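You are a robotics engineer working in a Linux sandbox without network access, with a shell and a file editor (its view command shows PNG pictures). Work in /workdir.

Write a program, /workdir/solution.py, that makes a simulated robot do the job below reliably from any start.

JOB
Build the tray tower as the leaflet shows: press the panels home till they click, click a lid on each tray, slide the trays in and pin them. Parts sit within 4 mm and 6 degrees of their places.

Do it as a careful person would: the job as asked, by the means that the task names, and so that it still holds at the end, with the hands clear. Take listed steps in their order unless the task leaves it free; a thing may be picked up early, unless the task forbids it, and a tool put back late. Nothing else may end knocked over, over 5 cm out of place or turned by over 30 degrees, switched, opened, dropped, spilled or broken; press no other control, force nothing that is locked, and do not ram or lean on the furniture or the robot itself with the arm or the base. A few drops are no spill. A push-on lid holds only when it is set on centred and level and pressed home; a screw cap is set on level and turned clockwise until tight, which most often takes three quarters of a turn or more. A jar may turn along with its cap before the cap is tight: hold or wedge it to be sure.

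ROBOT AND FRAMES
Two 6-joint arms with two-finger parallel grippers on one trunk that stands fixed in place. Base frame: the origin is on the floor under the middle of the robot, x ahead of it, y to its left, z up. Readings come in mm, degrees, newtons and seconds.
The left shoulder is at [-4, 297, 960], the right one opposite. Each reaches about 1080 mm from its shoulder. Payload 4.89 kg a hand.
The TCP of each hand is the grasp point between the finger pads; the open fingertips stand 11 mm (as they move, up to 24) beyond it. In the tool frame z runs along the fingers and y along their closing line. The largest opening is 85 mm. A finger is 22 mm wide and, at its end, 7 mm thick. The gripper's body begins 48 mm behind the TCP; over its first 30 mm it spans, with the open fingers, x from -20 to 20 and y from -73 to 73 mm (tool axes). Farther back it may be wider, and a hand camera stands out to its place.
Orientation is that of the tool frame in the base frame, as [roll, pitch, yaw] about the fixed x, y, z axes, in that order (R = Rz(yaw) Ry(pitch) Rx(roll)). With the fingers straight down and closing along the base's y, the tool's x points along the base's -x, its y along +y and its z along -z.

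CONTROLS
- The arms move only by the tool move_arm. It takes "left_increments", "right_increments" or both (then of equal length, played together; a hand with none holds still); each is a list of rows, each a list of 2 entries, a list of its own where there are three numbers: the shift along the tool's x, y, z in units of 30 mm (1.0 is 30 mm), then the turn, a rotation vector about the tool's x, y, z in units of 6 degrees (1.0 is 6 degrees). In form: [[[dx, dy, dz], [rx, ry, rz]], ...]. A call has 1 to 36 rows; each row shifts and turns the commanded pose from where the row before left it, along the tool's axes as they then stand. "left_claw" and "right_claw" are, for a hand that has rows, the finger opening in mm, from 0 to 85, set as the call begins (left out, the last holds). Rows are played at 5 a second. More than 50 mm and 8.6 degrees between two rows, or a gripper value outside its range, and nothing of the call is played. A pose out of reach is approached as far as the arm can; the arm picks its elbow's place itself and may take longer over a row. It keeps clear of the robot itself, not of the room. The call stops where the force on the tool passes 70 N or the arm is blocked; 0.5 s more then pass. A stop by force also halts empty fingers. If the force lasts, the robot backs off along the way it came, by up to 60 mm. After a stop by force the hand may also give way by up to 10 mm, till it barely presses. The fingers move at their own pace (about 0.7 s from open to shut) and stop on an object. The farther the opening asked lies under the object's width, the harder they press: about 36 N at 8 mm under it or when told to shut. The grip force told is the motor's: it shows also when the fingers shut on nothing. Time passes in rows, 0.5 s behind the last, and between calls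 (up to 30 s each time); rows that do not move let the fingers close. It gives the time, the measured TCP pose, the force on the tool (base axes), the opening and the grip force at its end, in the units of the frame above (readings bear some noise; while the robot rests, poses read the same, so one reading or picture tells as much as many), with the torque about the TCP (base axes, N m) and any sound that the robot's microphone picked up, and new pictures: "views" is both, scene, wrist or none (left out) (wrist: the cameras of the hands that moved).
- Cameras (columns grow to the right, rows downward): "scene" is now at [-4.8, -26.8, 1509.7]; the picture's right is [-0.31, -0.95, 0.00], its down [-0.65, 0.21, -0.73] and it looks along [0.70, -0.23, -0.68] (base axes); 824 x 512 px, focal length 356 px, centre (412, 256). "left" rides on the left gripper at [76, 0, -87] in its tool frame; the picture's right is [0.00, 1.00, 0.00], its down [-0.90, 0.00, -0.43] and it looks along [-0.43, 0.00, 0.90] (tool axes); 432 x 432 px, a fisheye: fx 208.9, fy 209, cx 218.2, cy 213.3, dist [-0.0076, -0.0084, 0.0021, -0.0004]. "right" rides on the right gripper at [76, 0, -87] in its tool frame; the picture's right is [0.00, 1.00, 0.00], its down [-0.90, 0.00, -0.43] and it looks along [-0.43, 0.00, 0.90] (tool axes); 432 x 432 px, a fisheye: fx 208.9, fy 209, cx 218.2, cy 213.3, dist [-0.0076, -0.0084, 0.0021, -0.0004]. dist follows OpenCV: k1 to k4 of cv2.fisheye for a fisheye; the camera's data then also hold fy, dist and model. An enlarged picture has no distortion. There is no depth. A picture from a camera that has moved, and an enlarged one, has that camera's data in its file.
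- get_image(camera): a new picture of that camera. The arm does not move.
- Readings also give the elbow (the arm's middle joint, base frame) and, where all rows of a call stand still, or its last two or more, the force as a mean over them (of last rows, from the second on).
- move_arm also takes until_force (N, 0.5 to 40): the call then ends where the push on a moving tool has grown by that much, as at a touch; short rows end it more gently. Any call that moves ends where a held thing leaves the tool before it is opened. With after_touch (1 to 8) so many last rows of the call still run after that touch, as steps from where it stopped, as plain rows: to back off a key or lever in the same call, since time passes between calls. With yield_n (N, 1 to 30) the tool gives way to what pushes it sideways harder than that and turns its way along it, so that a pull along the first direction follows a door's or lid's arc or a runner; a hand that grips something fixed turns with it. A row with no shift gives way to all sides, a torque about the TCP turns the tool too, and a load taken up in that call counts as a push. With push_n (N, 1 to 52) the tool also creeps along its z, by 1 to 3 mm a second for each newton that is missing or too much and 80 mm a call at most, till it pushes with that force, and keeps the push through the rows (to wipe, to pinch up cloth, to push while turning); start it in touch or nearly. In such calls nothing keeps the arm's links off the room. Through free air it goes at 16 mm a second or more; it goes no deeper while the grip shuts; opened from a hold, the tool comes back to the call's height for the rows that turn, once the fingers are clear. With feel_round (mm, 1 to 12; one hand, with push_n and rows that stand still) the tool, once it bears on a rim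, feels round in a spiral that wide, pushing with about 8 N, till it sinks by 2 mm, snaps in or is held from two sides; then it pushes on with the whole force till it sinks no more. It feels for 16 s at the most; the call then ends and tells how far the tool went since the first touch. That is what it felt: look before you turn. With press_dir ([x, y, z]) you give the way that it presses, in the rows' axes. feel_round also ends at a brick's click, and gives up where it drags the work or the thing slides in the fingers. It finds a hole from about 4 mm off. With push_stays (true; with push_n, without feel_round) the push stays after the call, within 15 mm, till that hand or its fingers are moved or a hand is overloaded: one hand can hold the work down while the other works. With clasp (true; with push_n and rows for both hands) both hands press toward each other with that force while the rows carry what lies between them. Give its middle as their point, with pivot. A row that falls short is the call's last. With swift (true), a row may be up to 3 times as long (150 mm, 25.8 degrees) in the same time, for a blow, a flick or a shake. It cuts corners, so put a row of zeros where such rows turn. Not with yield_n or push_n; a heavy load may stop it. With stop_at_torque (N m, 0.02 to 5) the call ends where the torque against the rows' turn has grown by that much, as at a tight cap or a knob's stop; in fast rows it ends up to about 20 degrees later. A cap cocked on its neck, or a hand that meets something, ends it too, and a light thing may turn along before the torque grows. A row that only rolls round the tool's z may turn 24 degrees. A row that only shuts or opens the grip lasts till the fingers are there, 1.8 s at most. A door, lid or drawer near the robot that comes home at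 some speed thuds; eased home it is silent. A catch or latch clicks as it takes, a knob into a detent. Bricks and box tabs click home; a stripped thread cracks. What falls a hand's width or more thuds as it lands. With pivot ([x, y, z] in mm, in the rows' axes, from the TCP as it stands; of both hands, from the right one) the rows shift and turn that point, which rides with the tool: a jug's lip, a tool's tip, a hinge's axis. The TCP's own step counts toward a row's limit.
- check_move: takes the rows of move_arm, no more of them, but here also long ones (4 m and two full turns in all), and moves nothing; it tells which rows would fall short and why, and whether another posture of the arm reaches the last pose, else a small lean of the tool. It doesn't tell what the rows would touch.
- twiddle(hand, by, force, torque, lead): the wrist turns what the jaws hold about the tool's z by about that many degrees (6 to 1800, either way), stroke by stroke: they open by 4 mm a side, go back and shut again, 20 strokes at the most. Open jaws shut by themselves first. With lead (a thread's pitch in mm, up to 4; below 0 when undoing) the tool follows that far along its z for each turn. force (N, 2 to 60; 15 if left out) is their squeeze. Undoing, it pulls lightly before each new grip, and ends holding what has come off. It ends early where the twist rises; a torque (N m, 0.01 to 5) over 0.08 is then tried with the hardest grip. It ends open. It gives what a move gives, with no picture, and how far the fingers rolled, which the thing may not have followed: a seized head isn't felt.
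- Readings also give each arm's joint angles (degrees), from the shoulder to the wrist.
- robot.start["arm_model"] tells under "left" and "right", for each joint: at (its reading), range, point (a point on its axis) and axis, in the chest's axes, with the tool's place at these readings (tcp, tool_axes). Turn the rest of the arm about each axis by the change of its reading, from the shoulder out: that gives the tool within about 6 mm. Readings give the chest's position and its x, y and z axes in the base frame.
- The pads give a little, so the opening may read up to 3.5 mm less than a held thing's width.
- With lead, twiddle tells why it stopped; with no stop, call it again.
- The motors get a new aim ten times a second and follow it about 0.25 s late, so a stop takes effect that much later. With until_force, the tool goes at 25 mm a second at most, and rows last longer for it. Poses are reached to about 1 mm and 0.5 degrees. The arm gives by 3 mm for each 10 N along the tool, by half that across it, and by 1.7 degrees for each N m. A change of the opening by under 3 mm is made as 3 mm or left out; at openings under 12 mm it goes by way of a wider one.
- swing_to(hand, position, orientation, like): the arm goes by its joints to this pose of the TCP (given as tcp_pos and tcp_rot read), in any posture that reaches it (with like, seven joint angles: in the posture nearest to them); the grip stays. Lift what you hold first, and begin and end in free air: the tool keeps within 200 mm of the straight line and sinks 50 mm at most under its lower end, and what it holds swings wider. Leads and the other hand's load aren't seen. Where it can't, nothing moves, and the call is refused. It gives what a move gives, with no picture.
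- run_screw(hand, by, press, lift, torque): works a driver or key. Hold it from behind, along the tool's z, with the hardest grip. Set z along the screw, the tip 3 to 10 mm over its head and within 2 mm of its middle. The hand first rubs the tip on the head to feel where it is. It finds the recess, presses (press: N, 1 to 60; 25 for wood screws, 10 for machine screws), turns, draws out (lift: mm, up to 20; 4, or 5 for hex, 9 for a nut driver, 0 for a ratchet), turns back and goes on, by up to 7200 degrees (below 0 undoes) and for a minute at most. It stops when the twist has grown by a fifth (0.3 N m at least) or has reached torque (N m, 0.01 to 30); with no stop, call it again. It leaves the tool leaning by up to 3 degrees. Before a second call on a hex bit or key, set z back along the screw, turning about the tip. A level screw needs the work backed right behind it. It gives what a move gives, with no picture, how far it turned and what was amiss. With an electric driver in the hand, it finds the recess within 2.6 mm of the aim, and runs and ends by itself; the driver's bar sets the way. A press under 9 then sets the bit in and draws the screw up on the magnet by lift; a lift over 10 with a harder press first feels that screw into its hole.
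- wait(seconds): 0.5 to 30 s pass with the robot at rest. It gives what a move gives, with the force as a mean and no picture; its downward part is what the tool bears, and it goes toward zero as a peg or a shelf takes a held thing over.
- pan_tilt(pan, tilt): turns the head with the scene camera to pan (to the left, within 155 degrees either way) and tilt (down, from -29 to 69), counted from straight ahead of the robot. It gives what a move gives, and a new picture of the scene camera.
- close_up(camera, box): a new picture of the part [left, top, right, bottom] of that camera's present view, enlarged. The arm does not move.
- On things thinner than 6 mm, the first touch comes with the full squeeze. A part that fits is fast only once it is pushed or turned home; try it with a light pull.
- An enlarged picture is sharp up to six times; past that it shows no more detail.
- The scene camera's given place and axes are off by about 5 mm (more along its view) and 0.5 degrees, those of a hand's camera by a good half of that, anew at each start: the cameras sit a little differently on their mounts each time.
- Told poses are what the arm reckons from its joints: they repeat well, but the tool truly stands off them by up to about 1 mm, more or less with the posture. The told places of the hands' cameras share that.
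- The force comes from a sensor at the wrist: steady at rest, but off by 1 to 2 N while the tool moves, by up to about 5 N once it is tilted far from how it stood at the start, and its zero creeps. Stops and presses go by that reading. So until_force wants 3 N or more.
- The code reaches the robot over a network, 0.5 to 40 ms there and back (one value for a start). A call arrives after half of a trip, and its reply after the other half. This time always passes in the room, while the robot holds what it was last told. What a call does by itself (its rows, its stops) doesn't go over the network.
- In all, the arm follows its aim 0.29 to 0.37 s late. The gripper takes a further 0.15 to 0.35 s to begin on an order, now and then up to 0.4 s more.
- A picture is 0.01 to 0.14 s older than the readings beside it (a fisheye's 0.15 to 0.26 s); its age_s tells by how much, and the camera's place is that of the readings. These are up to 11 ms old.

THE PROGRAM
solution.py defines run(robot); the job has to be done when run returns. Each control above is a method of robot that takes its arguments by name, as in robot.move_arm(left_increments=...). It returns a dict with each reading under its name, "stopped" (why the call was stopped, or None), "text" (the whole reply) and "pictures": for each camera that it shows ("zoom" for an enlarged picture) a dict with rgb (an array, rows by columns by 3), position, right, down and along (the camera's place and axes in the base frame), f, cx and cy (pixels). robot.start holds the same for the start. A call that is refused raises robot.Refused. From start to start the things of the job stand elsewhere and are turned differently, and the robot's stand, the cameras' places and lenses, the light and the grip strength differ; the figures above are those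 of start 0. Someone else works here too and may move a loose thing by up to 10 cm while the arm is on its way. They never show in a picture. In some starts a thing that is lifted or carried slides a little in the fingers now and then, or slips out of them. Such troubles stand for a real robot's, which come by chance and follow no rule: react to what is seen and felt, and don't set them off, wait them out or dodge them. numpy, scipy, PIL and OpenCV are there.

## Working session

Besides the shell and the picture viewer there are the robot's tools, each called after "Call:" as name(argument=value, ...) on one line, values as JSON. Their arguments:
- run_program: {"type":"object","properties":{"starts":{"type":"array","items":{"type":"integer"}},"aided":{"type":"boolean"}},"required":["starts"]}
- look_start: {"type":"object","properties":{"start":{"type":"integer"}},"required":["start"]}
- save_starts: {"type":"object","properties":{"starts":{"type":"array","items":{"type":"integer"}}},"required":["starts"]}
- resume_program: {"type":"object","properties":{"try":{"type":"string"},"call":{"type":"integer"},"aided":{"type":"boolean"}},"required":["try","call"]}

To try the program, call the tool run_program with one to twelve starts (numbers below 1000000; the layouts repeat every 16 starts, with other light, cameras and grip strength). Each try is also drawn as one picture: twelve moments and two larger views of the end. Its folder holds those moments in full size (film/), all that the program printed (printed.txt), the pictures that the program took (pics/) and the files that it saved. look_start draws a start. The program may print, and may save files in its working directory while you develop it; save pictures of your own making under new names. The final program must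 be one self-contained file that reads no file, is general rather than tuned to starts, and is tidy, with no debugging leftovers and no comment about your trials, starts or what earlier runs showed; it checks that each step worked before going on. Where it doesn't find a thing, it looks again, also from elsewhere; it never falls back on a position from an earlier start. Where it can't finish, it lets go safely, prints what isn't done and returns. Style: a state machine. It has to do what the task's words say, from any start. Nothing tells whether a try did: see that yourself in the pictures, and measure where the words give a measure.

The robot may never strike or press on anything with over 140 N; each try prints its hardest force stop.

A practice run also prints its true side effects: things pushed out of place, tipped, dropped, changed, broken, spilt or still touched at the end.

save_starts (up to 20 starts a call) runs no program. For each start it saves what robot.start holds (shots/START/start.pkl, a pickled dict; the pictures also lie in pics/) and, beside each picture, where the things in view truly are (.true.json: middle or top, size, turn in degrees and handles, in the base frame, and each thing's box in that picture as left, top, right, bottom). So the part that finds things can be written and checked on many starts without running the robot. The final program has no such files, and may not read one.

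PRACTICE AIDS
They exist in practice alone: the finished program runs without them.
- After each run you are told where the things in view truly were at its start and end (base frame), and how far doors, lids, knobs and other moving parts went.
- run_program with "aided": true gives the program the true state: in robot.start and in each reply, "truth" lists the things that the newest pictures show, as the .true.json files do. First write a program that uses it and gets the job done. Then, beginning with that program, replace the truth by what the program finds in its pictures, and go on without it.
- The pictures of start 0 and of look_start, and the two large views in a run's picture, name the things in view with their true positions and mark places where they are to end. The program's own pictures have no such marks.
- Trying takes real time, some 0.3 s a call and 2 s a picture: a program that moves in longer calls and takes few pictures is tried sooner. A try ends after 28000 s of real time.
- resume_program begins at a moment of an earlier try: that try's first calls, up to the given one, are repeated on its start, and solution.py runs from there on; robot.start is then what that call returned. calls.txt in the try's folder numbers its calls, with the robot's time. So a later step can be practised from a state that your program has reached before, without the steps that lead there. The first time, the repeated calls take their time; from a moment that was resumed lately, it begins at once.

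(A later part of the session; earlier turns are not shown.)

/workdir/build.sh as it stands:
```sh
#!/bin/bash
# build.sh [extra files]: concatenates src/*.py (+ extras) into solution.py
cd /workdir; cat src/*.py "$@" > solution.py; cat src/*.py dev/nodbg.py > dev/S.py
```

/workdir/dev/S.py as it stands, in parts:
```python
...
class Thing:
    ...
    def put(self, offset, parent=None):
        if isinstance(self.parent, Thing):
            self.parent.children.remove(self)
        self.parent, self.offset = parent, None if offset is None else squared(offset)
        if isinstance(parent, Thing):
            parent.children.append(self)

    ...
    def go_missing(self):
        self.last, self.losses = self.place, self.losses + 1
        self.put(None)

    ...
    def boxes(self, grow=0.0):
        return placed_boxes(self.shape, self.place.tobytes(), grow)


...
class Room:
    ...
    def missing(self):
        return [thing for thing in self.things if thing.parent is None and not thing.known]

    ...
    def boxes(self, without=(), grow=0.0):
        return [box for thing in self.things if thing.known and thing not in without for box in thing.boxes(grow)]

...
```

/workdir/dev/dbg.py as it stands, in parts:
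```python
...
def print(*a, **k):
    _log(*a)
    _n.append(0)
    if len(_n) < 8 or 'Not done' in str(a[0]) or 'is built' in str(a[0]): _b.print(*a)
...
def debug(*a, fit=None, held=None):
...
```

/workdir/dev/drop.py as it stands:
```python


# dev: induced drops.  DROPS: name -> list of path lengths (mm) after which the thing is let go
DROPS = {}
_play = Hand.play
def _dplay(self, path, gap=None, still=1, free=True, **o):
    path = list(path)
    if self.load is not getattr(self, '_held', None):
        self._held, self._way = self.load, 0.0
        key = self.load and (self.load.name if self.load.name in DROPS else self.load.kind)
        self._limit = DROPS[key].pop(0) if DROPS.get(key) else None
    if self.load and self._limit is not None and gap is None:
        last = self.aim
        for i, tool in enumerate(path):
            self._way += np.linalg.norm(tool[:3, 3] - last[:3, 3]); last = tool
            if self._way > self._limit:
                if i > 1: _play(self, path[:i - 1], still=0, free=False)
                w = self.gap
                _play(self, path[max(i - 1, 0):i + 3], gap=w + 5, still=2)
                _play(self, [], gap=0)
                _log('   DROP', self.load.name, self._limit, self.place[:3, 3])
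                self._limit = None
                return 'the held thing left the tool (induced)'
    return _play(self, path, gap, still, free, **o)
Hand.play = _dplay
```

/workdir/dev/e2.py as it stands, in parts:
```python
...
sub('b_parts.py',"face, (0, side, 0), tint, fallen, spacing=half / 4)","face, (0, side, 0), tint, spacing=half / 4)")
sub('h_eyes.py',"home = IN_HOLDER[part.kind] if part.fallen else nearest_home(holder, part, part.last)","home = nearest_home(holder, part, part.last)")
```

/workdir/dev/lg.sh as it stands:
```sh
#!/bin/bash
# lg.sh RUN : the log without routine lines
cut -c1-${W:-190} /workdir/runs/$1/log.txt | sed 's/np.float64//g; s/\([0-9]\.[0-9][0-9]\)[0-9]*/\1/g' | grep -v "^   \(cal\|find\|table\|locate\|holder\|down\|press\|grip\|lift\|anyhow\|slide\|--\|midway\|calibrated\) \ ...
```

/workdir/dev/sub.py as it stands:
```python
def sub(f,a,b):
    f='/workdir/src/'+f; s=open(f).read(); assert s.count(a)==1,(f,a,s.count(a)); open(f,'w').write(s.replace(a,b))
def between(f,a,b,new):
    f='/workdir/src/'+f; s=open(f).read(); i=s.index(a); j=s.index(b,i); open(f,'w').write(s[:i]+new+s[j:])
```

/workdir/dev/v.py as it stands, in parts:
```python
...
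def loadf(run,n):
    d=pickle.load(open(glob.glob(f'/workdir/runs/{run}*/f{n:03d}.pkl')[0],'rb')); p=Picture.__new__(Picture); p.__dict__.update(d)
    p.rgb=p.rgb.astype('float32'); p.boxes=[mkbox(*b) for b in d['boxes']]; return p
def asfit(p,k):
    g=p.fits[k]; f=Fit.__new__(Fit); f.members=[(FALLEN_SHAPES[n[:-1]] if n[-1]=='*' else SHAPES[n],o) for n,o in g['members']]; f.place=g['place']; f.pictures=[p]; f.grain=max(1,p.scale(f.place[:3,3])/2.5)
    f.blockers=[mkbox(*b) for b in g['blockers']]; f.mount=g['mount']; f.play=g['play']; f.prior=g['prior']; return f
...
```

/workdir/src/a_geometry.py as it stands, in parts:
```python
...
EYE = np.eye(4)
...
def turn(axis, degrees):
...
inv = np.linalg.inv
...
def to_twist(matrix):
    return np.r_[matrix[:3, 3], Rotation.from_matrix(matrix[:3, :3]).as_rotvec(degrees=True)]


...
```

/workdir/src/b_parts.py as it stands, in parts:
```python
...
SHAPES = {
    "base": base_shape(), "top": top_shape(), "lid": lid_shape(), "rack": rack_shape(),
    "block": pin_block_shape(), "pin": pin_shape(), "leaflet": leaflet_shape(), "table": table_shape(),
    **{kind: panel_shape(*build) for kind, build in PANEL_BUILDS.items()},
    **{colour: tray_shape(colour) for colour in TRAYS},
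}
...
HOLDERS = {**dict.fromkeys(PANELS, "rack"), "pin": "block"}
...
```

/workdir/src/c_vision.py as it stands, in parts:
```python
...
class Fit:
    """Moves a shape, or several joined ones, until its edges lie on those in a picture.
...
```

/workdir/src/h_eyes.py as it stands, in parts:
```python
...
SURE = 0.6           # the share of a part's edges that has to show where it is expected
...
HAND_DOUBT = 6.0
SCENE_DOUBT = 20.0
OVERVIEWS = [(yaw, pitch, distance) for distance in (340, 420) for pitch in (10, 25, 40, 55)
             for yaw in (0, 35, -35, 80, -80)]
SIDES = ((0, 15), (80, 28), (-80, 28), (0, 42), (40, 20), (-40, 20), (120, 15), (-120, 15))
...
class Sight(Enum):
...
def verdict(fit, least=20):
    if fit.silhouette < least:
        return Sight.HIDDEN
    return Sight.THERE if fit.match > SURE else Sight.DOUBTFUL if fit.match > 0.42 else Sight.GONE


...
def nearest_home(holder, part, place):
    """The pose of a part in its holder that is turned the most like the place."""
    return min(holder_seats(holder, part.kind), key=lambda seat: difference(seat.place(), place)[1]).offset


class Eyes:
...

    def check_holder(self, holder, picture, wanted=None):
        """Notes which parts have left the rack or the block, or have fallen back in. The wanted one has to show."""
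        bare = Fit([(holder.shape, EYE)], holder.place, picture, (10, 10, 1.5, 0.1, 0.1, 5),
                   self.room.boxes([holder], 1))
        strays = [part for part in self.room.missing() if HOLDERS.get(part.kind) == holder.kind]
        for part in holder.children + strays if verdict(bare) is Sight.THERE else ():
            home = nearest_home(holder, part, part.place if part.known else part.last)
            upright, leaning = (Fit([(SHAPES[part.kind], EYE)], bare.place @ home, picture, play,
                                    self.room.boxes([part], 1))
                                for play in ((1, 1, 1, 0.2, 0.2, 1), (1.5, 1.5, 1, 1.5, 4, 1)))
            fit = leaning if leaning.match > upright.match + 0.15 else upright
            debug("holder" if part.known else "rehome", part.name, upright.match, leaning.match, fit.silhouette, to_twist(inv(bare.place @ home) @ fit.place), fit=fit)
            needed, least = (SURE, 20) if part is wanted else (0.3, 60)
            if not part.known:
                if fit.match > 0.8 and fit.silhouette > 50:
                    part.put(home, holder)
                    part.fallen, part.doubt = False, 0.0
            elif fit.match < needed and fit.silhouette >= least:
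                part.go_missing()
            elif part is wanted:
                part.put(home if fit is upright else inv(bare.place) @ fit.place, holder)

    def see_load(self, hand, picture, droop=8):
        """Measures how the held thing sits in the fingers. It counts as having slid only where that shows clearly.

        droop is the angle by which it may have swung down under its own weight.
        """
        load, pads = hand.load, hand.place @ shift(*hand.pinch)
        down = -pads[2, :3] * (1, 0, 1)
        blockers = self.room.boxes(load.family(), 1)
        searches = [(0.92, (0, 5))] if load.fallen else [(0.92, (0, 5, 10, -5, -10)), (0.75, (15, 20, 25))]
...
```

```bash
cd /workdir && cat src/c_vision.py; cat dev/v.py
```

```text
# ---------------------------------------------------------------- pictures and edge fitting

class Picture:
    """One picture with its camera, and the boxes and balls of the robot that block its view."""

    def __init__(self, data, correction=EYE, boxes=(), balls=None):
        self.rgb = np.asarray(data["rgb"], np.float32)
        axes = np.array([data["right"], data["down"], data["along"]], float).T
        self.told = pose(Rotation.from_matrix(axes).as_matrix(), data["position"])
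        self.frame = self.told @ correction
        self.focal = np.array([data["f"], data.get("fy", data["f"])])
        self.middle = np.array([data["cx"], data["cy"]]) - 0.5
        self.bend = data["dist"] if data.get("model") == "fisheye" else None
        self.boxes = list(boxes)
        self.balls = np.zeros((0, 4)) if balls is None else balls

    @property
    def eye(self):
        return self.frame[:3, 3]

    def project(self, points):
        local = (np.asarray(points, float) - self.eye) @ self.frame[:3, :3]
        if self.bend is None:
            return self.middle + self.focal * local[..., :2] / np.maximum(local[..., 2:], 1e-3)
        off = np.maximum(np.hypot(local[..., 0], local[..., 1]), 1e-9)
        angle = np.arctan2(off, local[..., 2])
        angle = angle * (1 + sum(k * angle ** (2 * i + 2) for i, k in enumerate(self.bend)))
        return self.middle + self.focal * local[..., :2] * (angle / off)[..., None]

    def inside(self, pixels, border=2):
        size = np.array(self.rgb.shape[1::-1])
        within = np.all((pixels >= border) & (pixels <= size - 1 - border), axis=-1)
        if self.bend is not None:
            within &= np.linalg.norm(pixels - self.middle, axis=-1) < 1.1 * self.focal[0]
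        return within

    def hidden(self, points, boxes=()):
        covered = Boxes(itertools.chain(self.boxes, boxes)).crossed(points, self.eye)
        ways = unit(points - self.eye)
        for ball in self.balls:
            to_ball = ball[:3] - self.eye
            along = ways @ to_ball
            covered |= (along > 0) & (to_ball @ to_ball - along ** 2 < ball[3] ** 2)
        return covered

    def sample(self, pixels):
        pixels = np.clip(pixels, -10, 5000).astype(np.float32)
        return cv2.remap(self.rgb, pixels[..., 0], pixels[..., 1], cv2.INTER_LINEAR, borderMode=cv2.BORDER_REPLICATE)

    def scale(self, point):
        """Pixels per mm at a point."""
        across = unit(np.cross(point - self.eye, self.frame[:3, 1]))
        return np.linalg.norm(self.project(point + across) - self.project(point))


class Trace:
    """How strong an edge the picture shows across each visible edge point of a placed shape.

    joined are the boxes of the shapes that move with it; blockers are all others.
    """

    def __init__(self, shape, place, picture, joined, blockers, reach, frame):
        points = apply(place, shape.points)
        to_eye = unit(picture.eye - points)
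        tangents, face_a, face_b = (ways @ place[:3, :3].T for ways in (shape.tangents, shape.face_a, shape.face_b))
        across = unit(np.cross(tangents, to_eye))
        bulge = shape.bulge[:, None]
        points = points + bulge * across
        face_a = np.where(bulge != 0, unit(bulge * across + to_eye), face_a)
        face_b = np.where(bulge != 0, unit(bulge * across - to_eye), face_b)
        sees_a, sees_b = dot(face_a, to_eye) > 0, dot(face_b, to_eye) > 0
        pixels = picture.project(points)
        across *= np.sign(dot(across, face_a + face_b))[:, None]
        own = Boxes(box.placed(place) for box in shape.boxes)
        beside = points + 0.8 * across
        outline = (sees_a ^ sees_b) & ~own.crossed(beside - 300 * to_eye, beside + 300 * to_eye)
        keep = np.where(shape.outline_only, outline, sees_a | sees_b) & picture.inside(pixels, 4)
        keep &= ~own.crossed(points + 0.05 * across + 3 * to_eye, picture.eye)
        keep[keep] = ~picture.hidden((points + 0.5 * to_eye)[keep], joined + blockers)
        self.outline = outline[keep]
        self.silhouette = self.outline & ~Boxes(joined).crossed(beside[keep], (beside - 300 * to_eye)[keep])
        self.reach, self.count = reach, int(keep.sum())
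        if not self.count:
            return
        points, pixels = points[keep], pixels[keep]
        along = unit(picture.project(points + tangents[keep]) - pixels)
        normal = along[:, ::-1] * (1, -1)
        normal *= -np.sign(dot(picture.project(points + across[keep]) - pixels, normal))[:, None]
        self.pixels, self.normal = pixels, normal
        self.slopes = np.stack([dot(picture.project(apply(frame @ from_twist(0.01 * step) @ inv(frame), points))
                                    - pixels, normal) / 0.01 for step in np.eye(6)], axis=1)
        steps = np.arange(-reach - 2, reach + 3)
        line = pixels[:, None] + steps[None, :, None] * normal[:, None]
        colours = sum(picture.sample(line + side * along[:, None]) for side in (-1.5, -0.5, 0.5, 1.5)) / 4
        self.change = colours[:, 2:] - colours[:, :-2]
        level = cv2.blur(colours, (9, 1), borderType=cv2.BORDER_REPLICATE)[:, 1:-1]
        contrast = self.change / ((level + level.mean(axis=-1, keepdims=True)) / 2 + 10)
        tinted = (contrast @ shape.tints[keep].transpose(0, 2, 1)).max(axis=-1)
        self.strength = np.where(self.outline[:, None], np.maximum(tinted, 0), np.abs(contrast.mean(axis=-1)))

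    def votes(self, twists, slack):
        """The mean edge strength that each of the small moves would meet."""
        strength = np.minimum(self.strength / 0.35, 1).astype(np.float32)
        strength = cv2.GaussianBlur(cv2.dilate(strength, np.ones((1, 2 * slack + 1))), (0, 1), 0.5 * slack + 0.5)
        rows = np.arange(self.count)[::max(1, self.count // 150)]
        offsets = np.rint(twists @ self.slopes[rows].T).astype(int) + self.reach + 1
        return strength[rows, np.clip(offsets, 0, strength.shape[1] - 1)].mean(axis=1)

    def offsets(self):
        """For each point, the pixels to its edge and how clear that edge is."""
        inner = self.strength[:, 1:-1]
        peaks = (inner >= self.strength[:, :-2]) & (inner >= self.strength[:, 2:])
        steps = np.arange(-self.reach, self.reach + 1)
        best = np.argmax(inner * peaks / (1 + (steps / (0.7 * self.reach)) ** 2), axis=1)
        rows = np.arange(self.count)
        clear = inner[rows, best] * peaks[rows, best]
        near = self.change[rows[:, None], best[:, None] + np.arange(3)]
        before, middle, after = dot(near, unit(near[:, 1])[:, None]).T
        fine = np.clip(0.5 * (after - before) / np.maximum(2 * middle - before - after, 1e-3), -1, 1)
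        return steps[best] + fine, np.clip((clear - 0.04) / 0.1, 0, 1)


class Fit:
    """Moves a shape, or several joined ones, until its edges lie on those in a picture.

    The moves are shifts along and turns about the axes of frame. play gives for each of the six how far it
    may be off; the whole play is searched first. quality is the share of the silhouette that is then found,
    agreement the share of all edges, and telling that of the edges which a shift along x or z would move.
    spread tells how exact each of the six values is.
    """

    def __init__(self, members, place, picture, play, blockers=(), frame=None, more_pictures=()):
        self.members, self.place, self.blockers = members, place, list(blockers)
        self.pictures = [picture, *more_pictures]
        self.play = np.array(play, float)
        self.mount = EYE if frame is None else inv(place) @ frame
        exactness = 0.8 if more_pictures else 0.4   # how true a shape is; views from several sides differ a little
        self.grain = np.clip(exactness * picture.scale(place[:3, 3]), 1, 6)
        self.quality, self.agreement, self.telling, self.count, self.silhouette = 0.0, 0.0, 0.0, 0, 0
        self.spread = np.full(6, np.inf)
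        for share in (1, 0.25):
            if self.search(share * self.play) < 3 * self.grain:
                break
        self.refine()

    @property
    def match(self):
        return (self.quality + self.agreement) / 2

    def traces(self, reach):
        boxes = [[box.placed(self.place @ offset) for box in shape.boxes] for shape, offset in self.members]
        found = [Trace(shape, self.place @ offset, picture, sum(boxes[:i] + boxes[i + 1:], []), self.blockers,
                       reach, self.place @ self.mount)
                 for picture in self.pictures for i, (shape, offset) in enumerate(self.members)]
        return [trace for trace in found if trace.count]

    def move(self, twist):
        self.place = self.place @ self.mount @ from_twist(twist) @ inv(self.mount)

    def search(self, play):
        """Takes the best of a grid of moves. Returns the grid's step in pixels."""
        traces = self.traces(1)
        if not traces:
            return 0.0
        sweep = np.percentile(np.abs(np.vstack([trace.slopes for trace in traces])), 90, axis=0) * play
        wide = np.argsort(-sweep)[:4]
        step = max(1.5, sweep[wide].max() / 10)
        ticks = [np.linspace(-1, 1, 2 * min(int(sweep[i] / step), 2 if i == wide[3] else 10) + 1) * play[i]
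                 if i in wide and sweep[i] > step else [0.0] for i in range(6)]
        twists = np.stack(np.meshgrid(*ticks), axis=-1).reshape(-1, 6)
        traces = self.traces(int(min(120, 1.5 * sweep[wide].max() + 4)))
        votes = sum(trace.count * trace.votes(twists, int(step / 2)) for trace in traces)
        votes *= 1 - 0.03 * np.sum((twists / play) ** 2, axis=1)
        self.move(twists[np.argmax(votes)])
        return step

    def refine(self):
        start = self.place
        for reach in (5, 3, 2, 2):
            traces = self.traces(round(reach * self.grain))
            self.count = sum(trace.count for trace in traces)
            if self.count < 8:
                return
            offsets, clear = np.hstack([trace.offsets() for trace in traces])
            offsets, slopes = offsets / self.grain, np.vstack([trace.slopes for trace in traces]) / self.grain
            moved = to_twist(inv(start @ self.mount) @ self.place @ self.mount)
            twist = np.zeros(6)
            for width in (1.0, 0.5, 0.3, 0.25, 0.25):
                weights = clear / (1 + ((offsets - slopes @ twist) / (width * reach)) ** 2) ** 2
                normal = slopes.T @ (slopes * weights[:, None]) + np.diag(self.play ** -2)
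                twist = np.linalg.solve(normal, slopes.T @ (weights * offsets) - moved / self.play ** 2)
            self.move(twist)
        good = (np.abs(offsets - slopes @ twist) < 1.2) & (clear > 0.5)
        silhouette = np.hstack([trace.silhouette for trace in traces])
        self.silhouette = int(silhouette.sum())
        self.quality = good[silhouette].sum() / max(self.silhouette, 1)
        self.agreement = good.mean()
        weights = slopes[:, 0] ** 2 + slopes[:, 2] ** 2
        self.telling = good @ weights / weights.sum()
        self.spread = np.sqrt(np.diag(np.linalg.inv(normal)))
"""v.py RUN n n n : overlays of the fits saved by dbg.py"""
from util import *
def mkbox(f,h): return Box(*[(-x,x) for x in h],f)
def loadf(run,n):
    d=pickle.load(open(glob.glob(f'/workdir/runs/{run}*/f{n:03d}.pkl')[0],'rb')); p=Picture.__new__(Picture); p.__dict__.update(d)
    p.rgb=p.rgb.astype('float32'); p.boxes=[mkbox(*b) for b in d['boxes']]; return p
def asfit(p,k):
    g=p.fits[k]; f=Fit.__new__(Fit); f.members=[(FALLEN_SHAPES[n[:-1]] if n[-1]=='*' else SHAPES[n],o) for n,o in g['members']]; f.place=g['place']; f.pictures=[p]; f.grain=max(1,p.scale(f.place[:3,3])/2.5)
    f.blockers=[mkbox(*b) for b in g['blockers']]; f.mount=g['mount']; f.play=g['play']; f.prior=g['prior']; return f
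def refit(p,k,play=None,prior=None,**o):
    f=asfit(p,k); P=f.prior if prior is None else prior
    return Fit(f.members,P,p,f.play if play is None else play,f.blockers,frame=P@f.mount,**o)
def draw(fits,zoom=1.5,gamma=.7,label=''):
    pic=fits[0].pictures[0]; im=(255*(pic.rgb/255)**gamma).astype('uint8'); im=cv2.resize(im,None,fx=zoom,fy=zoom,interpolation=cv2.INTER_CUBIC)
    for f in fits:
        for t in f.traces(round(2*f.grain)):
            o,c=t.offsets(); o=o/f.grain
            for p,a,b,ol in zip(t.pixels,o,c,t.silhouette):
                col=((0,255,0) if ol else (0,200,255)) if abs(a)<1.2 and b>.5 else (255,0,0); q=(p+.5)*zoom-.5
                cv2.circle(im,(int(q[0]*16),int(q[1]*16)),18,col,-1,cv2.LINE_AA,4)
    cv2.putText(im,label,(4,16),0,.55,(255,255,0),1); return Image.fromarray(im)
import os; RE=os.environ.get("RE")
if __name__=="__main__":
    ims=[]; run=sys.argv[1]
    for a in sys.argv[2:]:
        if '_' in a: run=a; continue
        p=loadf(run,int(a)); ims.append(draw([(refit if RE else asfit)(p,k) for k in range(len(p.fits))],1.25,label=run+' '+a))
    mont(ims,'/workdir/m0.png',3 if len(ims)!=4 else 2)
```

```bash
cd /workdir && cat dev/sub.py; cat dev/util.py | head -40; for r in runs/*; do n=$(ls $r/f*.pkl 2>/dev/null | wc -l); [ $n -gt 0 ] && echo -n "$(basename $r):$n "; done; nproc; df -h /workdir | tail -1
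```

```text
def sub(f,a,b):
    f='/workdir/src/'+f; s=open(f).read(); assert s.count(a)==1,(f,a,s.count(a)); open(f,'w').write(s.replace(a,b))
def between(f,a,b,new):
    f='/workdir/src/'+f; s=open(f).read(); i=s.index(a); j=s.index(b,i); open(f,'w').write(s[:i]+new+s[j:])
import sys,time,pickle,json,glob; sys.path.insert(0,'/workdir/dev')
from S import *; import S
from xlib import tcp, down
from rect import loadp, rect; from mont import mont; from show import overlay
from PIL import Image, ImageDraw
np.set_printoptions(precision=2,suppress=True,linewidth=170)
def start(s): return pickle.load(open(f'/workdir/shots/{s}/start.pkl','rb'))
def truth(s):
    T={}
    for c in ['scene','left','right']:
        for t in json.load(open(f'/workdir/shots/{s}/pics/000_{c}.true.json'))['things']: T[(t['name'],tuple(t['centre']))]=t
    return list(T.values())
013_start34:63 014_start32:7 014_start34:7 015_start32:57 015_start34:75 016_start32:99 016_start33:95 016_start35:78 016_start36:74 016_start37:77 016_start38:76 016_start39:75 016_start40:79 017_start36:74 017_start41:79 017_start42:82 017_start43:97 017_start44:86 017_start45:79 017_start46:70 017_start47:155 017_start48:90 017_start49:69 017_start50:69 017_start51:162 018_start16:29 018_start17:28 018_start18:28 018_start20:23 018_start21:33 018_start22:28 018_start23:29 018_start24:26 019_start35:82 019_start44:89 019_start45:71 019_start47:67 019_start51:86 019_start52:76 020_start16:69 020_start17:45 020_start18:31 020_start20:69 020_start21:339 020_start22:70 020_start23:60 020_start24:51 021_start17:64 021_start18:87 021_start21:48 021_start22:140 021_start24:52 021_start25:55 021_start26:60 021_start27:39 022_start16:107 022_start19:101 022_start23:105 022_start28:110 022_start30:96 023_start21:33 023_start22:68 023_start23:57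 023_start29:67 023_start31:53 027_start56:88 027_start68:85 028_start16:32 028_start17:34 028_start20:36 028_start23:49 029_start16:37 029_start20:55 029_start26:32 030_start20:30 030_start23:30 031_start20:50 031_start23:25 032_start20:16 032_start26:48 032_start29:10 033_start61:74 033_start68:81 036_start81:72 043_start81:7 044_start81:7 045_start81:7 046_start81:32 048_start307:76 050_start305:99 050_start307:104 050_start401:205 055_start403:68 055_start404:48 055_start406:61 055_start409:540 055_start412:52 055_start415:91 2
/dev/vda        252G  6.1G   76G   8% /
```

```bash
cd /workdir && for s in 406 409 412; do echo "== $s"; W=200 dev/lg.sh 055_start$s | grep -v "   lag\|   load" | awk '/move teal/{f=1} f' | head -24; done
```

```text
== 406
   move teal base right (20, 6.0, 24, 2.0, False, (0, 0, 10), None, False) 11.88 30.00 
   DROP teal 86.07 [851.  -15.3 946.7]
carry: the right hand was stopped on its way: the held thing left the tool (induced)
   rehome teal 0.38 0.85 104 [-0.48  0.48  0.08  0.24 -6.51  0.6 ] #46.0
   move teal base right (20, 6.0, 24, 2.0, False, (0, 0, 10), None, False) 12.94 30.00 
pick: the teal does not stand in its holder
   rehome teal 0.25 0.91 144 [ 0.01  0.42 -0.85 -0.01 -6.48  0.12] #49.0
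   move teal base right (30, 6.0, 24, 3.0, False, (0, 0, 10), None, False) 29.01 30.00 
pick: the teal does not stand in its holder
   rehome teal 0.24 0.93 150 [ 0.21  0.18 -0.83 -0.13 -6.49  0.08] #52.0
   move teal base right (20, 6.0, 24, 2.0, False, (0, 0, 10), None, False) 12.94 30.00 
pick: the teal does not stand in its holder
   rehome teal 0.56 0.96 139 [-0.67 -0.3   0.24 -0.04 -6.25  0.16] #55.0
   move teal base right (-20, 6.0, 24, 7.0, False, (0, 0, 10), None, False) 12.17 30.00 
pick: the teal does not stand in its holder
   rehome teal 0.36 0.96 140 [-0.7   0.54  0.05  0.07 -6.48 -0.07] #58.0
   move teal base right (30, 6.0, 24, 3.0, False, (0, 0, 10), None, False) 28.23 30.00 
pick: the teal does not stand in its holder
   rehome teal 0.37 0.94 148 [-0.43  0.39  0.16  0.15 -6.47  0.28] #61.0
   move teal base right (-30, 6.0, 24, 8.5, False, (0, 0, 10), None, False) 28.23 30.00 
pick: the teal does not stand in its holder
   rehome teal 0.29 0.89 143 [-0.7   0.23 -0.13  0.15 -6.54  0.04] #64.0
   move teal base left (30, 6.0, 24, 3.0, False, (0, 0, 10), None, False) 28.23 13.84 
plan: the left camera has too few views of the base
== 409
   move teal base right (20, 6.0, 24, 2.0, False, (0, 0, 10), None, False) 26.74 30.00 
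     * move_arm None ['heard: thud, thud']
     * move_arm None ['heard: thud, thud']
   DROP teal 225.54 [ 758.4  -44.8 1029.1]
carry: the right hand was stopped on its way: the held thing left the tool (induced)
   rehome teal 0.00 0.02 190 [ 0.27  0.26  0.   -0.01  0.01  0.22] #42.0
   rehome teal 0.00 0.00 55 [ 0.  0. -0. -0.  0.  0.] #43.0
   rehome teal 0.00 0.00 56 [ 0.  0.  0.  0.  0. -0.] #44.0
   rehome teal 0.01 0.02 145 [ 0.55  0.47 -0.   -0.01  0.01  0.46] #45.0
   hunt teal ((0.11), 117, array([499.32, 209.91, 801.37]), (131.23)) #43.2
   rehome teal 0.04 0.04 104 [-0.25 -0.02  0.22 -0.   -0.02 -0.09] #46.0
   rehome teal 0.00 0.00 21 [ 0.  0.  0. -0. -0.  0.] #49.0
   rehome teal 0.00 0.00 20 [-0. -0.  0.  0. -0.  0.] #50.0
   hunt teal ((0.30), 63, array([933.63, 233.76, 818.11]), (22.54)) #48.1
   rehome teal 0.00 0.00 0 [ 0. -0.  0. -0. -0.  0.] #51.0
   hunt teal ((0.27), 421, array([ 790.6 , -190.82,  819.63]), (3.09)) #53.0
   rehome teal 0.01 0.06 63 [ 0.06  0.07  0.   -0.    0.    0.05] #55.0
   rehome teal 0.01 0.04 63 [ 0.03  0.02 -0.    0.    0.    0.02] #56.0
   rehome teal 0.00 0.00 164 [ 0.  0.  0.  0. -0. -0.] #57.0
   rehome teal 0.02 0.05 146 [ 0.8   0.04 -0.   -0.    0.01  0.63] #58.0
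   hunt teal ((0.02), 72, array([ 784.22, -204.01,  817.59]), (5.61)) #56.2
   rehome teal 0.01 0.05 64 [-0. -0. -0.  0. -0. -0.] #59.0
   rehome teal 0.00 0.00 52 [ 0.  0.  0.  0. -0.  0.] #60.0
   rehome teal 0.00 0.00 151 [ 0. -0.  0.  0.  0. -0.] #61.0
== 412
   move teal base left (10, 6.0, 24, 1.0, False, (0, 0, 10), None, False) 30.00 26.56 
   DROP teal 190.71 [752.5  26.4 948.7]
carry: the left hand was stopped on its way: the held thing left the tool (induced)
   rehome teal 0.02 0.06 191 [ 0.51  0.43 -0.02 -0.02  0.02  0.34] #42.0
   rehome teal 0.06 0.04 143 [ 0.45  0.36  0.03 -0.01  0.01  0.47] #43.0
   rehome teal 0.13 0.21 80 [ 0.16 -0.11 -0.45 -0.    0.01 -0.16] #44.0
   rehome teal 0.06 0.02 106 [ 0.47 -0.38 -0.07  0.04  0.04 -0.04] #45.0
   hunt teal ((0.95), 619, array([772.1 ,  54.56, 754.9 ]), (93.11)) #43.2
   examine teal 3 ((0.91), 633, array([772.44,  54.72, 756.35]), (93.15)) #46.0
   noplan p048
plan: no hand gets at the teal part
   noplan p050
plan: no hand gets at the teal part
   noplan p052
plan: no hand gets at the teal part
   noplan p054
plan: no hand gets at the teal part
   noplan p056
plan: no hand gets at the teal part
   noplan p058
plan: no hand gets at the teal part
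   noplan p060
plan: no hand gets at the teal part
   noplan p062
```

```bash
cd /workdir/dev && PYTHONPATH=. python3 - <<'EOF'
from sub import *
between('h_eyes.py','    def check_holder(self, holder, picture, wanted=None):','    def see_load(','''    def stance(self, part, seat, picture):
        """Fits a part in its holder, and tells whether it leans, as one may that has fallen back in."""
        members, blockers = [(SHAPES[part.kind], EYE)], self.room.boxes([part], 1)
        upright = Fit(members, seat, picture, (1, 1, 1, 0.2, 0.2, 1), blockers)
        fits = [Fit(members, seat @ turn("y", lean), picture, (1.5, 1.5, 1, 1.5, 3, 1), blockers)
                for lean in (0, SLOT_LEAN, -SLOT_LEAN) if upright.match < 0.85]
        best = max(fits, key=lambda fit: fit.match, default=upright)
        return (best, True) if best.match > upright.match + 0.15 else (upright, False)

    def check_holder(self, holder, picture, wanted=None):
        """Notes which parts have left the rack or the block, or have fallen back in. The wanted one has to show."""
        bare = Fit([(holder.shape, EYE)], holder.place, picture, (10, 10, 1.5, 0.1, 0.1, 5),
                   self.room.boxes([holder], 1))
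        strays = [part for part in self.room.missing() if HOLDERS.get(part.kind) == holder.kind]
        for part in holder.children + strays if verdict(bare) is Sight.THERE else ():
            home = nearest_home(holder, part, part.place if part.known else part.last)
            fit, leans = self.stance(part, bare.place @ home, picture)
            debug("holder" if part.known else "rehome", part.name, leans, fit.match, fit.silhouette, to_twist(inv(bare.place @ home) @ fit.place), fit=fit)
            needed, least = (SURE, 20) if part is wanted else (0.3, 60)
            if part.known and fit.match < needed and fit.silhouette >= least:
                part.go_missing()
            elif part is wanted or (not part.known and fit.match > 0.8 and fit.silhouette > 50):
                part.put(inv(bare.place) @ fit.place if leans else home, holder)
                part.fallen, part.doubt = False, 0.0

''')
sub('h_eyes.py','SCENE_DOUBT = 20.0\n','SCENE_DOUBT = 20.0\nSLOT_LEAN = 6.0      # how far the rack lets a panel lean\n')
EOF
cd /workdir && ./build.sh dev/dbg.py dev/drop.py dev/drop4.py && cat > dev/tstance.py <<'EOF'
from v import *
import collections
rows=[]
for run in sys.argv[1:]:
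    log=open(f'/workdir/runs/{run}/log.txt').read()
    for f in sorted(glob.glob(f'/workdir/runs/{run}/f*.pkl'))[:70]:
        n=int(f[-7:-4]); 
        try: p=loadf(run,n)
        except Exception as e: continue
        for k,g in enumerate(p.fits):
            if g['name'][0] in('holder','rehome'):
                F=asfit(p,k); seat=F.prior
                if seat is None: continue
                m=[(SHAPES[g['name'][1]],EYE)]
                t=time.time()
                up=Fit(m,seat,p,(1,1,1,.2,.2,1),F.blockers)
                if up.match>=.85: continue
                fits=[Fit(m,seat@turn('y',l),p,(1.5,1.5,1,1.5,3,1),F.blockers) for l in (0,6,-6)]
                b=max(fits,key=lambda f:f.match)
                if b.match>up.match+.15 and b.match>.3:
                    print(run,n,k,g['name'],'zoom' if p.bend is None else 'fish',round(up.match,2),up.silhouette,round(b.match,2),b.silhouette,to_twist(inv(seat)@b.place))
EOF
cd dev && timeout 550 python3 tstance.py 055_start404 055_start406 055_start415 055_start412 | cut -c1-170
```

```text
055_start404 11 2 ('rehome', 'back') fish 0.53 123 0.79 126 [ 0.71 -0.29  0.19  0.28  6.43  0.29]
055_start404 12 2 ('rehome', 'back') fish 0.46 137 0.93 137 [ 0.28 -0.29 -0.48 -0.08  6.88 -0.15]
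055_start404 13 2 ('holder', 'back') fish 0.15 105 0.6 94 [ 0.17  0.21 -0.17 -0.42  6.74  0.44]
055_start404 14 2 ('holder', 'back') fish 0.25 118 0.65 120 [ 0.35 -0.24 -0.01  0.53  6.55  0.22]
055_start404 15 2 ('holder', 'back') fish 0.25 121 0.7 125 [ 0.23  0.24 -0.05 -0.19  6.86 -0.31]
055_start404 17 2 ('holder', 'back') zoom 0.41 139 0.69 117 [ 0.58  0.59 -0.71 -0.31  6.69  0.14]
055_start404 18 2 ('rehome', 'back') fish 0.22 127 0.72 144 [ 0.85 -0.55  0.14  0.11  6.4   0.34]
055_start404 19 2 ('rehome', 'back') fish 0.48 142 0.93 147 [ 0.54  0.02 -0.09 -0.1   6.78 -0.1 ]
055_start404 20 2 ('holder', 'back') fish 0.14 111 0.58 110 [ 1.73  0.27 -0.31 -0.52  6.04 -0.29]
055_start404 21 2 ('holder', 'back') fish 0.25 119 0.62 120 [ 0.55 -0.31  0.01  0.58  6.6   0.3 ]
055_start404 22 2 ('holder', 'back') fish 0.59 100 0.87 100 [ 2.07  0.04 -0.1  -0.2   5.67  0.38]
055_start404 24 2 ('holder', 'back') zoom 0.4 140 0.8 112 [ 0.64  0.85 -0.79 -0.16  6.75 -0.08]
055_start404 25 2 ('rehome', 'back') fish 0.55 127 0.84 137 [ 0.55 -0.47  0.41  0.01  6.69  0.15]
055_start404 27 2 ('holder', 'back') zoom 0.37 163 0.78 133 [ 0.76 -0.17 -0.24  0.03  6.09  0.11]
055_start404 28 2 ('rehome', 'back') fish 0.54 127 0.87 141 [ 0.91 -0.17  0.41  0.26  6.52  0.18]
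055_start404 30 2 ('holder', 'back') zoom 0.37 150 0.77 112 [ 0.64  0.84 -0.85 -0.26  6.67  0.01]
055_start404 31 2 ('rehome', 'back') fish 0.56 127 0.88 137 [ 0.76 -0.44  0.36  0.1   6.54  0.25]
055_start404 33 2 ('holder', 'back') zoom 0.41 153 0.83 132 [ 0.66  0.66 -0.3   0.1   6.17  0.27]
055_start404 34 2 ('rehome', 'back') fish 0.53 127 0.87 141 [ 1.02 -0.27  0.34  0.16  6.38  0.14]
055_start404 36 2 ('holder', 'back') zoom 0.28 118 0.59 115 [ 0.57  0.57 -0.67 -0.42  6.61  0.08]
055_start404 37 2 ('rehome', 'back') fish 0.58 147 0.89 144 [ 0.98 -0.28 -0.42  0.05  6.47  0.42]
055_start404 39 2 ('holder', 'back') zoom 0.43 140 0.81 111 [ 0.46  0.49 -0.95 -0.27  6.86 -0.11]
055_start404 40 2 ('rehome', 'back') fish 0.62 127 0.82 127 [ 0.88 -0.74 -0.19  0.4   6.16 -0.09]
055_start404 42 2 ('holder', 'back') zoom 0.36 163 0.8 133 [ 0.57  0.03 -0.34  0.16  6.26  0.12]
055_start404 44 2 ('rehome', 'back') fish 0.49 147 0.91 147 [ 0.3   0.14 -0.08  0.12  6.95  0.06]
055_start404 45 2 ('holder', 'back') fish 0.15 112 0.6 119 [ 1.49  0.36 -0.11 -0.5   6.14 -0.19]
055_start404 46 2 ('holder', 'back') fish 0.21 124 0.65 126 [ 0.53 -0.34  0.03  0.69  6.72  0.31]
055_start404 49 2 ('holder', 'back') zoom 0.41 148 0.74 136 [ 0.62  0.78 -0.69 -0.29  6.58  0.09]
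055_start404 50 2 ('rehome', 'back') fish 0.52 123 0.82 133 [ 0.48 -0.37  0.1   0.03  6.82  0.05]
055_start404 52 2 ('holder', 'back') zoom 0.51 153 0.83 119 [ 0.88  0.17 -0.03 -0.22  6.1   0.09]
055_start404 53 2 ('rehome', 'back') fish 0.5 122 0.78 119 [ 0.68 -0.41  0.17  0.11  6.51  0.1 ]
055_start404 54 2 ('rehome', 'back') fish 0.46 137 0.92 137 [ 0.3   0.09 -0.4   0.09  6.78 -0.12]
055_start404 55 2 ('holder', 'back') fish 0.16 112 0.57 110 [ 1.15  0.18 -0.23 -0.51  6.23 -0.22]
055_start404 58 2 ('rehome', 'back') fish 0.5 127 0.81 124 [ 0.69 -0.31  0.21  0.17  6.49  0.15]
055_start404 60 2 ('holder', 'back') zoom 0.32 140 0.77 113 [ 0.52  0.61 -0.89 -0.33  6.66  0.01]
055_start406 10 2 ('rehome', 'back') fish 0.07 128 0.51 147 [ 1.35  0.79  0.3  -0.66 -3.98 -0.28]
055_start406 11 1 ('holder', 'teal') fish 0.55 65 0.74 67 [ 0.2  -0.04 -0.12  2.17  5.86 -0.21]
055_start406 12 2 ('rehome', 'back') fish 0.16 107 0.31 99 [-1.35  0.65  0.7  -1.32  4.48 -0.1 ]
055_start406 46 0 ('rehome', 'teal') fish 0.38 90 0.85 105 [-0.74  0.12  0.54  0.31 -5.75  0.27]
055_start406 48 0 ('holder', 'teal') zoom 0.28 147 0.88 109 [-0.68  0.57 -0.39  0.23 -6.5  -0.16]
055_start406 49 0 ('rehome', 'teal') fish 0.25 120 0.91 144 [ 0.09  0.34 -0.84 -0.05 -6.51  0.14]
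055_start406 51 0 ('holder', 'teal') zoom 0.3 152 0.91 158 [-0.61  0.61 -0.28  0.24 -6.56 -0.08]
055_start406 52 0 ('rehome', 'teal') fish 0.24 123 0.93 150 [ 0.28  0.08 -0.83 -0.18 -6.52  0.1 ]
055_start406 54 0 ('holder', 'teal') zoom 0.32 148 0.91 144 [-0.43  0.44 -0.12  0.22 -6.64 -0.15]
055_start406 55 0 ('rehome', 'teal') fish 0.56 143 0.96 142 [-0.58 -0.31  0.27 -0.05 -6.28  0.22]
055_start406 57 0 ('holder', 'teal') zoom 0.2 168 0.93 87 [-0.47 -0.4  -0.24 -0.04 -6.53  0.19]
055_start406 58 0 ('rehome', 'teal') fish 0.36 157 0.96 146 [-0.71  0.53  0.1   0.08 -6.44 -0.08]
055_start406 60 0 ('holder', 'teal') zoom 0.3 164 0.92 164 [-0.53  0.82 -0.14  0.36 -6.5  -0.04]
055_start406 61 0 ('rehome', 'teal') fish 0.37 241 0.94 148 [-0.42  0.38  0.14  0.13 -6.48  0.28]
055_start406 63 0 ('holder', 'teal') zoom 0.33 168 0.95 120 [-0.45 -0.5   0.33 -0.13 -6.55  0.06]
055_start406 64 0 ('rehome', 'teal') fish 0.29 137 0.94 164 [-0.69 -0.02  0.37  0.68 -6.39 -0.45]
055_start406 68 0 ('holder', 'teal') fish 0.29 138 0.86 147 [-0.23  0.37 -0.41 -0.   -6.59  0.33]
055_start406 70 0 ('holder', 'teal') zoom 0.27 149 0.91 129 [-0.59  0.78 -0.21  0.29 -6.47 -0.15]
055_start406 71 0 ('rehome', 'teal') fish 0.26 137 0.89 140 [-0.2   0.36 -0.59 -0.2  -6.88  0.48]
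055_start406 73 0 ('holder', 'teal') zoom 0.32 99 0.93 86 [-0.42 -0.46 -0.09 -0.1  -6.55  0.15]
055_start406 74 0 ('rehome', 'teal') fish 0.27 137 0.89 141 [-0.21  0.34 -0.45 -0.1  -6.95  0.1 ]
055_start406 76 0 ('holder', 'teal') zoom 0.27 151 0.9 164 [-0.54  0.66 -0.09  0.3  -6.5  -0.08]
055_start406 77 0 ('rehome', 'teal') fish 0.38 153 0.88 132 [-0.16 -0.1  -0.26 -0.16 -6.57  0.24]
055_start406 79 0 ('holder', 'teal') zoom 0.25 99 0.95 122 [-0.53 -0.48 -0.01  0.01 -6.42  0.06]
055_start412 31 0 ('holder', 'teal') fish 0.0 0 1.0 8 [ 0.02 -0.05 -0.02  0.03 -5.97  0.04]
055_start412 63 0 ('holder', 'pin') fish 0.62 60 0.9 62 [-0.06 -0.02 -0.11 -0.06 -2.18 -0.  ]
```

```bash
cd /workdir/dev && PYTHONPATH=. python3 - <<'EOF'
from sub import *
sub('h_eyes.py','best = max(fits, key=lambda fit: fit.match, default=upright)','best = max((fit for fit in fits if fit.silhouette > 50), key=lambda fit: fit.match, default=upright)')
sub('h_eyes.py','SLOT_LEAN = 6.0 ','SLOT_LEAN = 6.5 ')
EOF
cd /workdir && ./build.sh dev/dbg.py dev/drop.py dev/drop4.py; cd dev; timeout 550 python3 tstance.py 050_start305 050_start307 050_start401 048_start307 036_start81 033_start61 033_start68 027_start56 027_start68 022_start16 022_start19 022_start23 022_start28 022_start30 2>&1 | cut -c1-170; cat tplan.py
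```

```text
050_start401 61 0 ('holder', 'pin') fish 0.0 0 1.0 8 [-0.45  0.79  0.05 -0.76  4.25  0.04]
036_start81 6 0 ('holder', 'back') fish 0.2 138 0.4 138 [-0.72  3.08 -0.22 -0.42 -4.    1.41]
036_start81 6 1 ('holder', 'purple') fish 0.41 146 0.77 143 [-0.75  1.28 -0.41  0.38 -3.77  0.38]
033_start61 6 1 ('holder', 'purple') fish 0.28 105 0.63 113 [ 1.74 -0.74 -0.85 -0.23  3.31  0.22]
033_start61 6 2 ('holder', 'teal') fish 0.43 153 0.79 151 [ 0.87  0.63  0.27  0.48  3.58 -0.01]
from world import *
class FakeRobot:
    Refused=RuntimeError
    def __init__(s,st): s.start=st
def statics(s):
    import os
    fn=f'/workdir/dev/stat{s}.pkl'
    if os.path.exists(fn): return pickle.load(open(fn,'rb'))
    d=zp(s+16,'zoom'); p=pic(d,arms(s)); L=layout(s); A=[];B=[]
    for n in (*TRAYS,'base','top'):
        f=Fit([(SHAPES[n],EYE)],L[n],p,(30,30,8,.1,.1,4))
        if f.quality>.6: A.append(L[n][:3,3]); B.append(p.project(f.place[:3,3]))
    def res(x):
        p.frame=p.told@from_twist(x); return np.r_[(p.project(np.array(A))-B).ravel(),x/[5,5,12,.5,.5,.5]*.5]
    res(least_squares(res,np.zeros(6)).x)
    T=Fit([(SHAPES['table'],EYE)],d['table'],p,(25,25,.1,.1,.1,2)).place
    bl=[b.placed(v,2) for k,v in L.items() for b in SHAPES[k.rstrip('0123')].boxes]+[b.placed(L['rack']@IN_HOLDER[n],4) for n in PANELS for b in SHAPES[n].boxes]
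    G=Finder(p,T,bl).find([(SHAPES['leaflet'],EYE)],swing=35)
    if G is None: print('no leaflet',s); G=T@flat(455,480,0,0)
    pickle.dump((T,G),open(fn,'wb')); return T,G
def world(s):
    link=Link(FakeRobot(start(s))); parts=make_parts(); room=Room(list(parts.values()))
    T,G=statics(s); room.table.put(T); parts['leaflet'].put(G)
    for k,v in layout(s).items(): parts[k if k[:3]!='lid' else f'lid {int(k[3])+1}'].put(v)
    hands=[Hand(h,link,room) for h in HANDS]; hands[0].other,hands[1].other=hands[::-1]
    return link,parts,room,hands
def describe(m,pl):
    t=m.thing.place@m.grasp.tool; lean=np.degrees(np.arcsin(-m.grasp.tool[2,0]))
    where=m.seat.parent.name if m.seat.parent else 'TABLE(%.0f,%.0f)'%(np.linalg.norm(m.seat.offset[:2,3]-m.thing.place[:2,3]),wrap(heading(m.seat.offset)-heading(m.thing.place)))
    return f"{m.thing.name}>{where} {m.hand.name[0]} w{m.grasp.width} l{lean:.0f} m{min(pl.pick_margin(m.hand,m.thing,m.grasp),99):.0f}/{min(pl.seat_margin(m.hand,m.thing,m.grasp,m.seat),99):.0f}"
def why(room,hand,tool,gap,load=None,beside=(),skip=None):
    j,sp,b=hand.arm.solve(tool[None]); lo,hi=hand.arm.limits.T; ot=apply(inv(room.table.place),b[0,:,:3]); r=b[0,:,3]
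    t=dict(joint=3*np.minimum(j-lo-4,hi-j-4).min(),reach=sp[0]-7,swing=3*(62-abs(j[0,4]-90)),wall=(ot[:,1]-r-7).min(),tab=(ot[:,2]-r-12).min())
    if min(t.values())>-25:
        t['bare']=room.margin(hand,[tool],gap,load,ignore=room.things)
        for x in room.things:
            m=room.margin(hand,[tool],gap,load,ignore=[y for y in room.things if y is not x],beside=beside)
            if m<t['bare'] and x is not skip: t[x.name]=m
    k=min(t,key=t.get); return f'{k}{t[k]:.0f}'
def explain(pl,name):
    t=pl.parts[name]; room=pl.room
    if name in TRAYS and not t.children: t=[x for x in room.standing() if x.kind=='lid'][0]
    name=t.name; print(name,'open',pl.stands_well(pl.base,0),'at',apply(inv(room.table.place),t.place[:3,3]),heading(inv(room.table.place)@t.place))
    for h in pl.hands:
        print(h.name,' '.join(f'w{g.width}l{g.lean}:{why(room,h,t.place@g.tool,g.opening,beside=t.family(),skip=t)}' for g in grasps_of(t) if g.lean in (0,20,40,-20,-40) and (h is pl.favourite)))
if __name__=='__main__':
  for s in map(int,sys.argv[1:]):
    link,parts,room,hands=world(s); T=room.table.place
    for h,out,off,z in ((hands[0],380,55 if heading(T)>20 else 30,1200),(hands[1],380,8,1200)):
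        P=flat(h.foot[0],h.foot[1],z,heading(T)+off)@shift(x=out); y=apply(inv(T),P[:3,3])[1]; P=T@shift(y=max(0,230-y))@inv(T)@P
        h.rests_at(shift(*P[:3,3])@pointing(heading(T))); h.aim=h.rest
    pl=Planner(room,parts,hands); pl.favourite=min(hands,key=lambda h:np.linalg.norm(h.foot-apply(T,(200,330,0)))); pl.favourite.calibrated=True; out=[]; t0=time.time()
    for name in (*PANELS,'top',*TRAYS,'pin'):
        for k in range(6):
            t1=time.time(); m=pl.next_move(name)
            if m is None: explain(pl,name); out.append(f'{name} NONE!!!'); parts[name].put(IN_TOWER[name],parts['base']); parts[name].fitted=True; break
            ok=room.route(m.hand,m.hand.aim,shift(z=HOVER)@m.thing.place@m.grasp.tool,m.grasp.opening,None)
            out.append(describe(m,pl)+('' if ok else ' NOWAY!!!')+(f' [{time.time()-t1:.0f}s]' if time.time()-t1>3 else ''))
            m.thing.put(m.seat.offset,m.seat.parent); pl.favourite=m.hand; m.hand.calibrated=True; m.hand.other.aim=m.hand.other.rest; m.hand.aim=m.seat.place(m.seat.way_out)@m.grasp.tool
            if m.seat.parent is parts['base']: m.thing.fitted=True; break
    print(s,f'{time.time()-t0:.0f}s','; '.join(out),flush=True)
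```

```bash
cd /workdir/dev && ls; grep -l "p{.*03d}.pkl\|/p.*pkl" *.py; python3 v.py 055_start412 43 46 47
```

```text
S.py
b2.pkl
b2.py
b3.py
b4.py
bench.py
c1.py
d1.py
d2.py
dbg.py
drop.py
drop1.py
drop2.py
drop3.py
drop4.py
drop5.py
e1.py
e2.py
e3.py
e4.py
e5.py
e6.py
e7.py
e8.py
fall.py
final.py
findset.pkl
flip.py
hold.py
lg.sh
meas.py
mid.py
mkset.py
mont.py
nodbg.py
rect.py
res.py
show.py
sol_015.py
sol_016.py
sol_017.py
sol_024.py
sol_034.py
sol_047.py
sol_051.py
sol_053.py
sol_055.py
stat0.pkl
stat1.pkl
stat10.pkl
stat11.pkl
stat12.pkl
stat13.pkl
stat14.pkl
stat15.pkl
stat2.pkl
stat3.pkl
stat4.pkl
stat5.pkl
stat6.pkl
stat7.pkl
stat8.pkl
stat9.pkl
stop.py
sub.py
sw.pkl
sw.py
sw2.py
t1.py
t2.py
t3.py
t47.py
t5.py
tables.pkl
tfall.py
tfind.py
tfind2.py
tload.py
topv.py
toss.py
tplan.py
tscan.py
tstance.py
ttab.py
ttab2.py
ttab3.py
ttip.py
ttip2.py
util.py
v.py
why17.py
world.py
x10.py
x11.py
x12.py
x13.py
x14.py
x15.py
x16.py
x17.py
x18.py
x2.py
x3.py
x4.py
x5.py
x6.py
x7.py
x8.py
x9.py
xlib.py
z.py
dbg.py
why17.py
x7.py
x8.py
```

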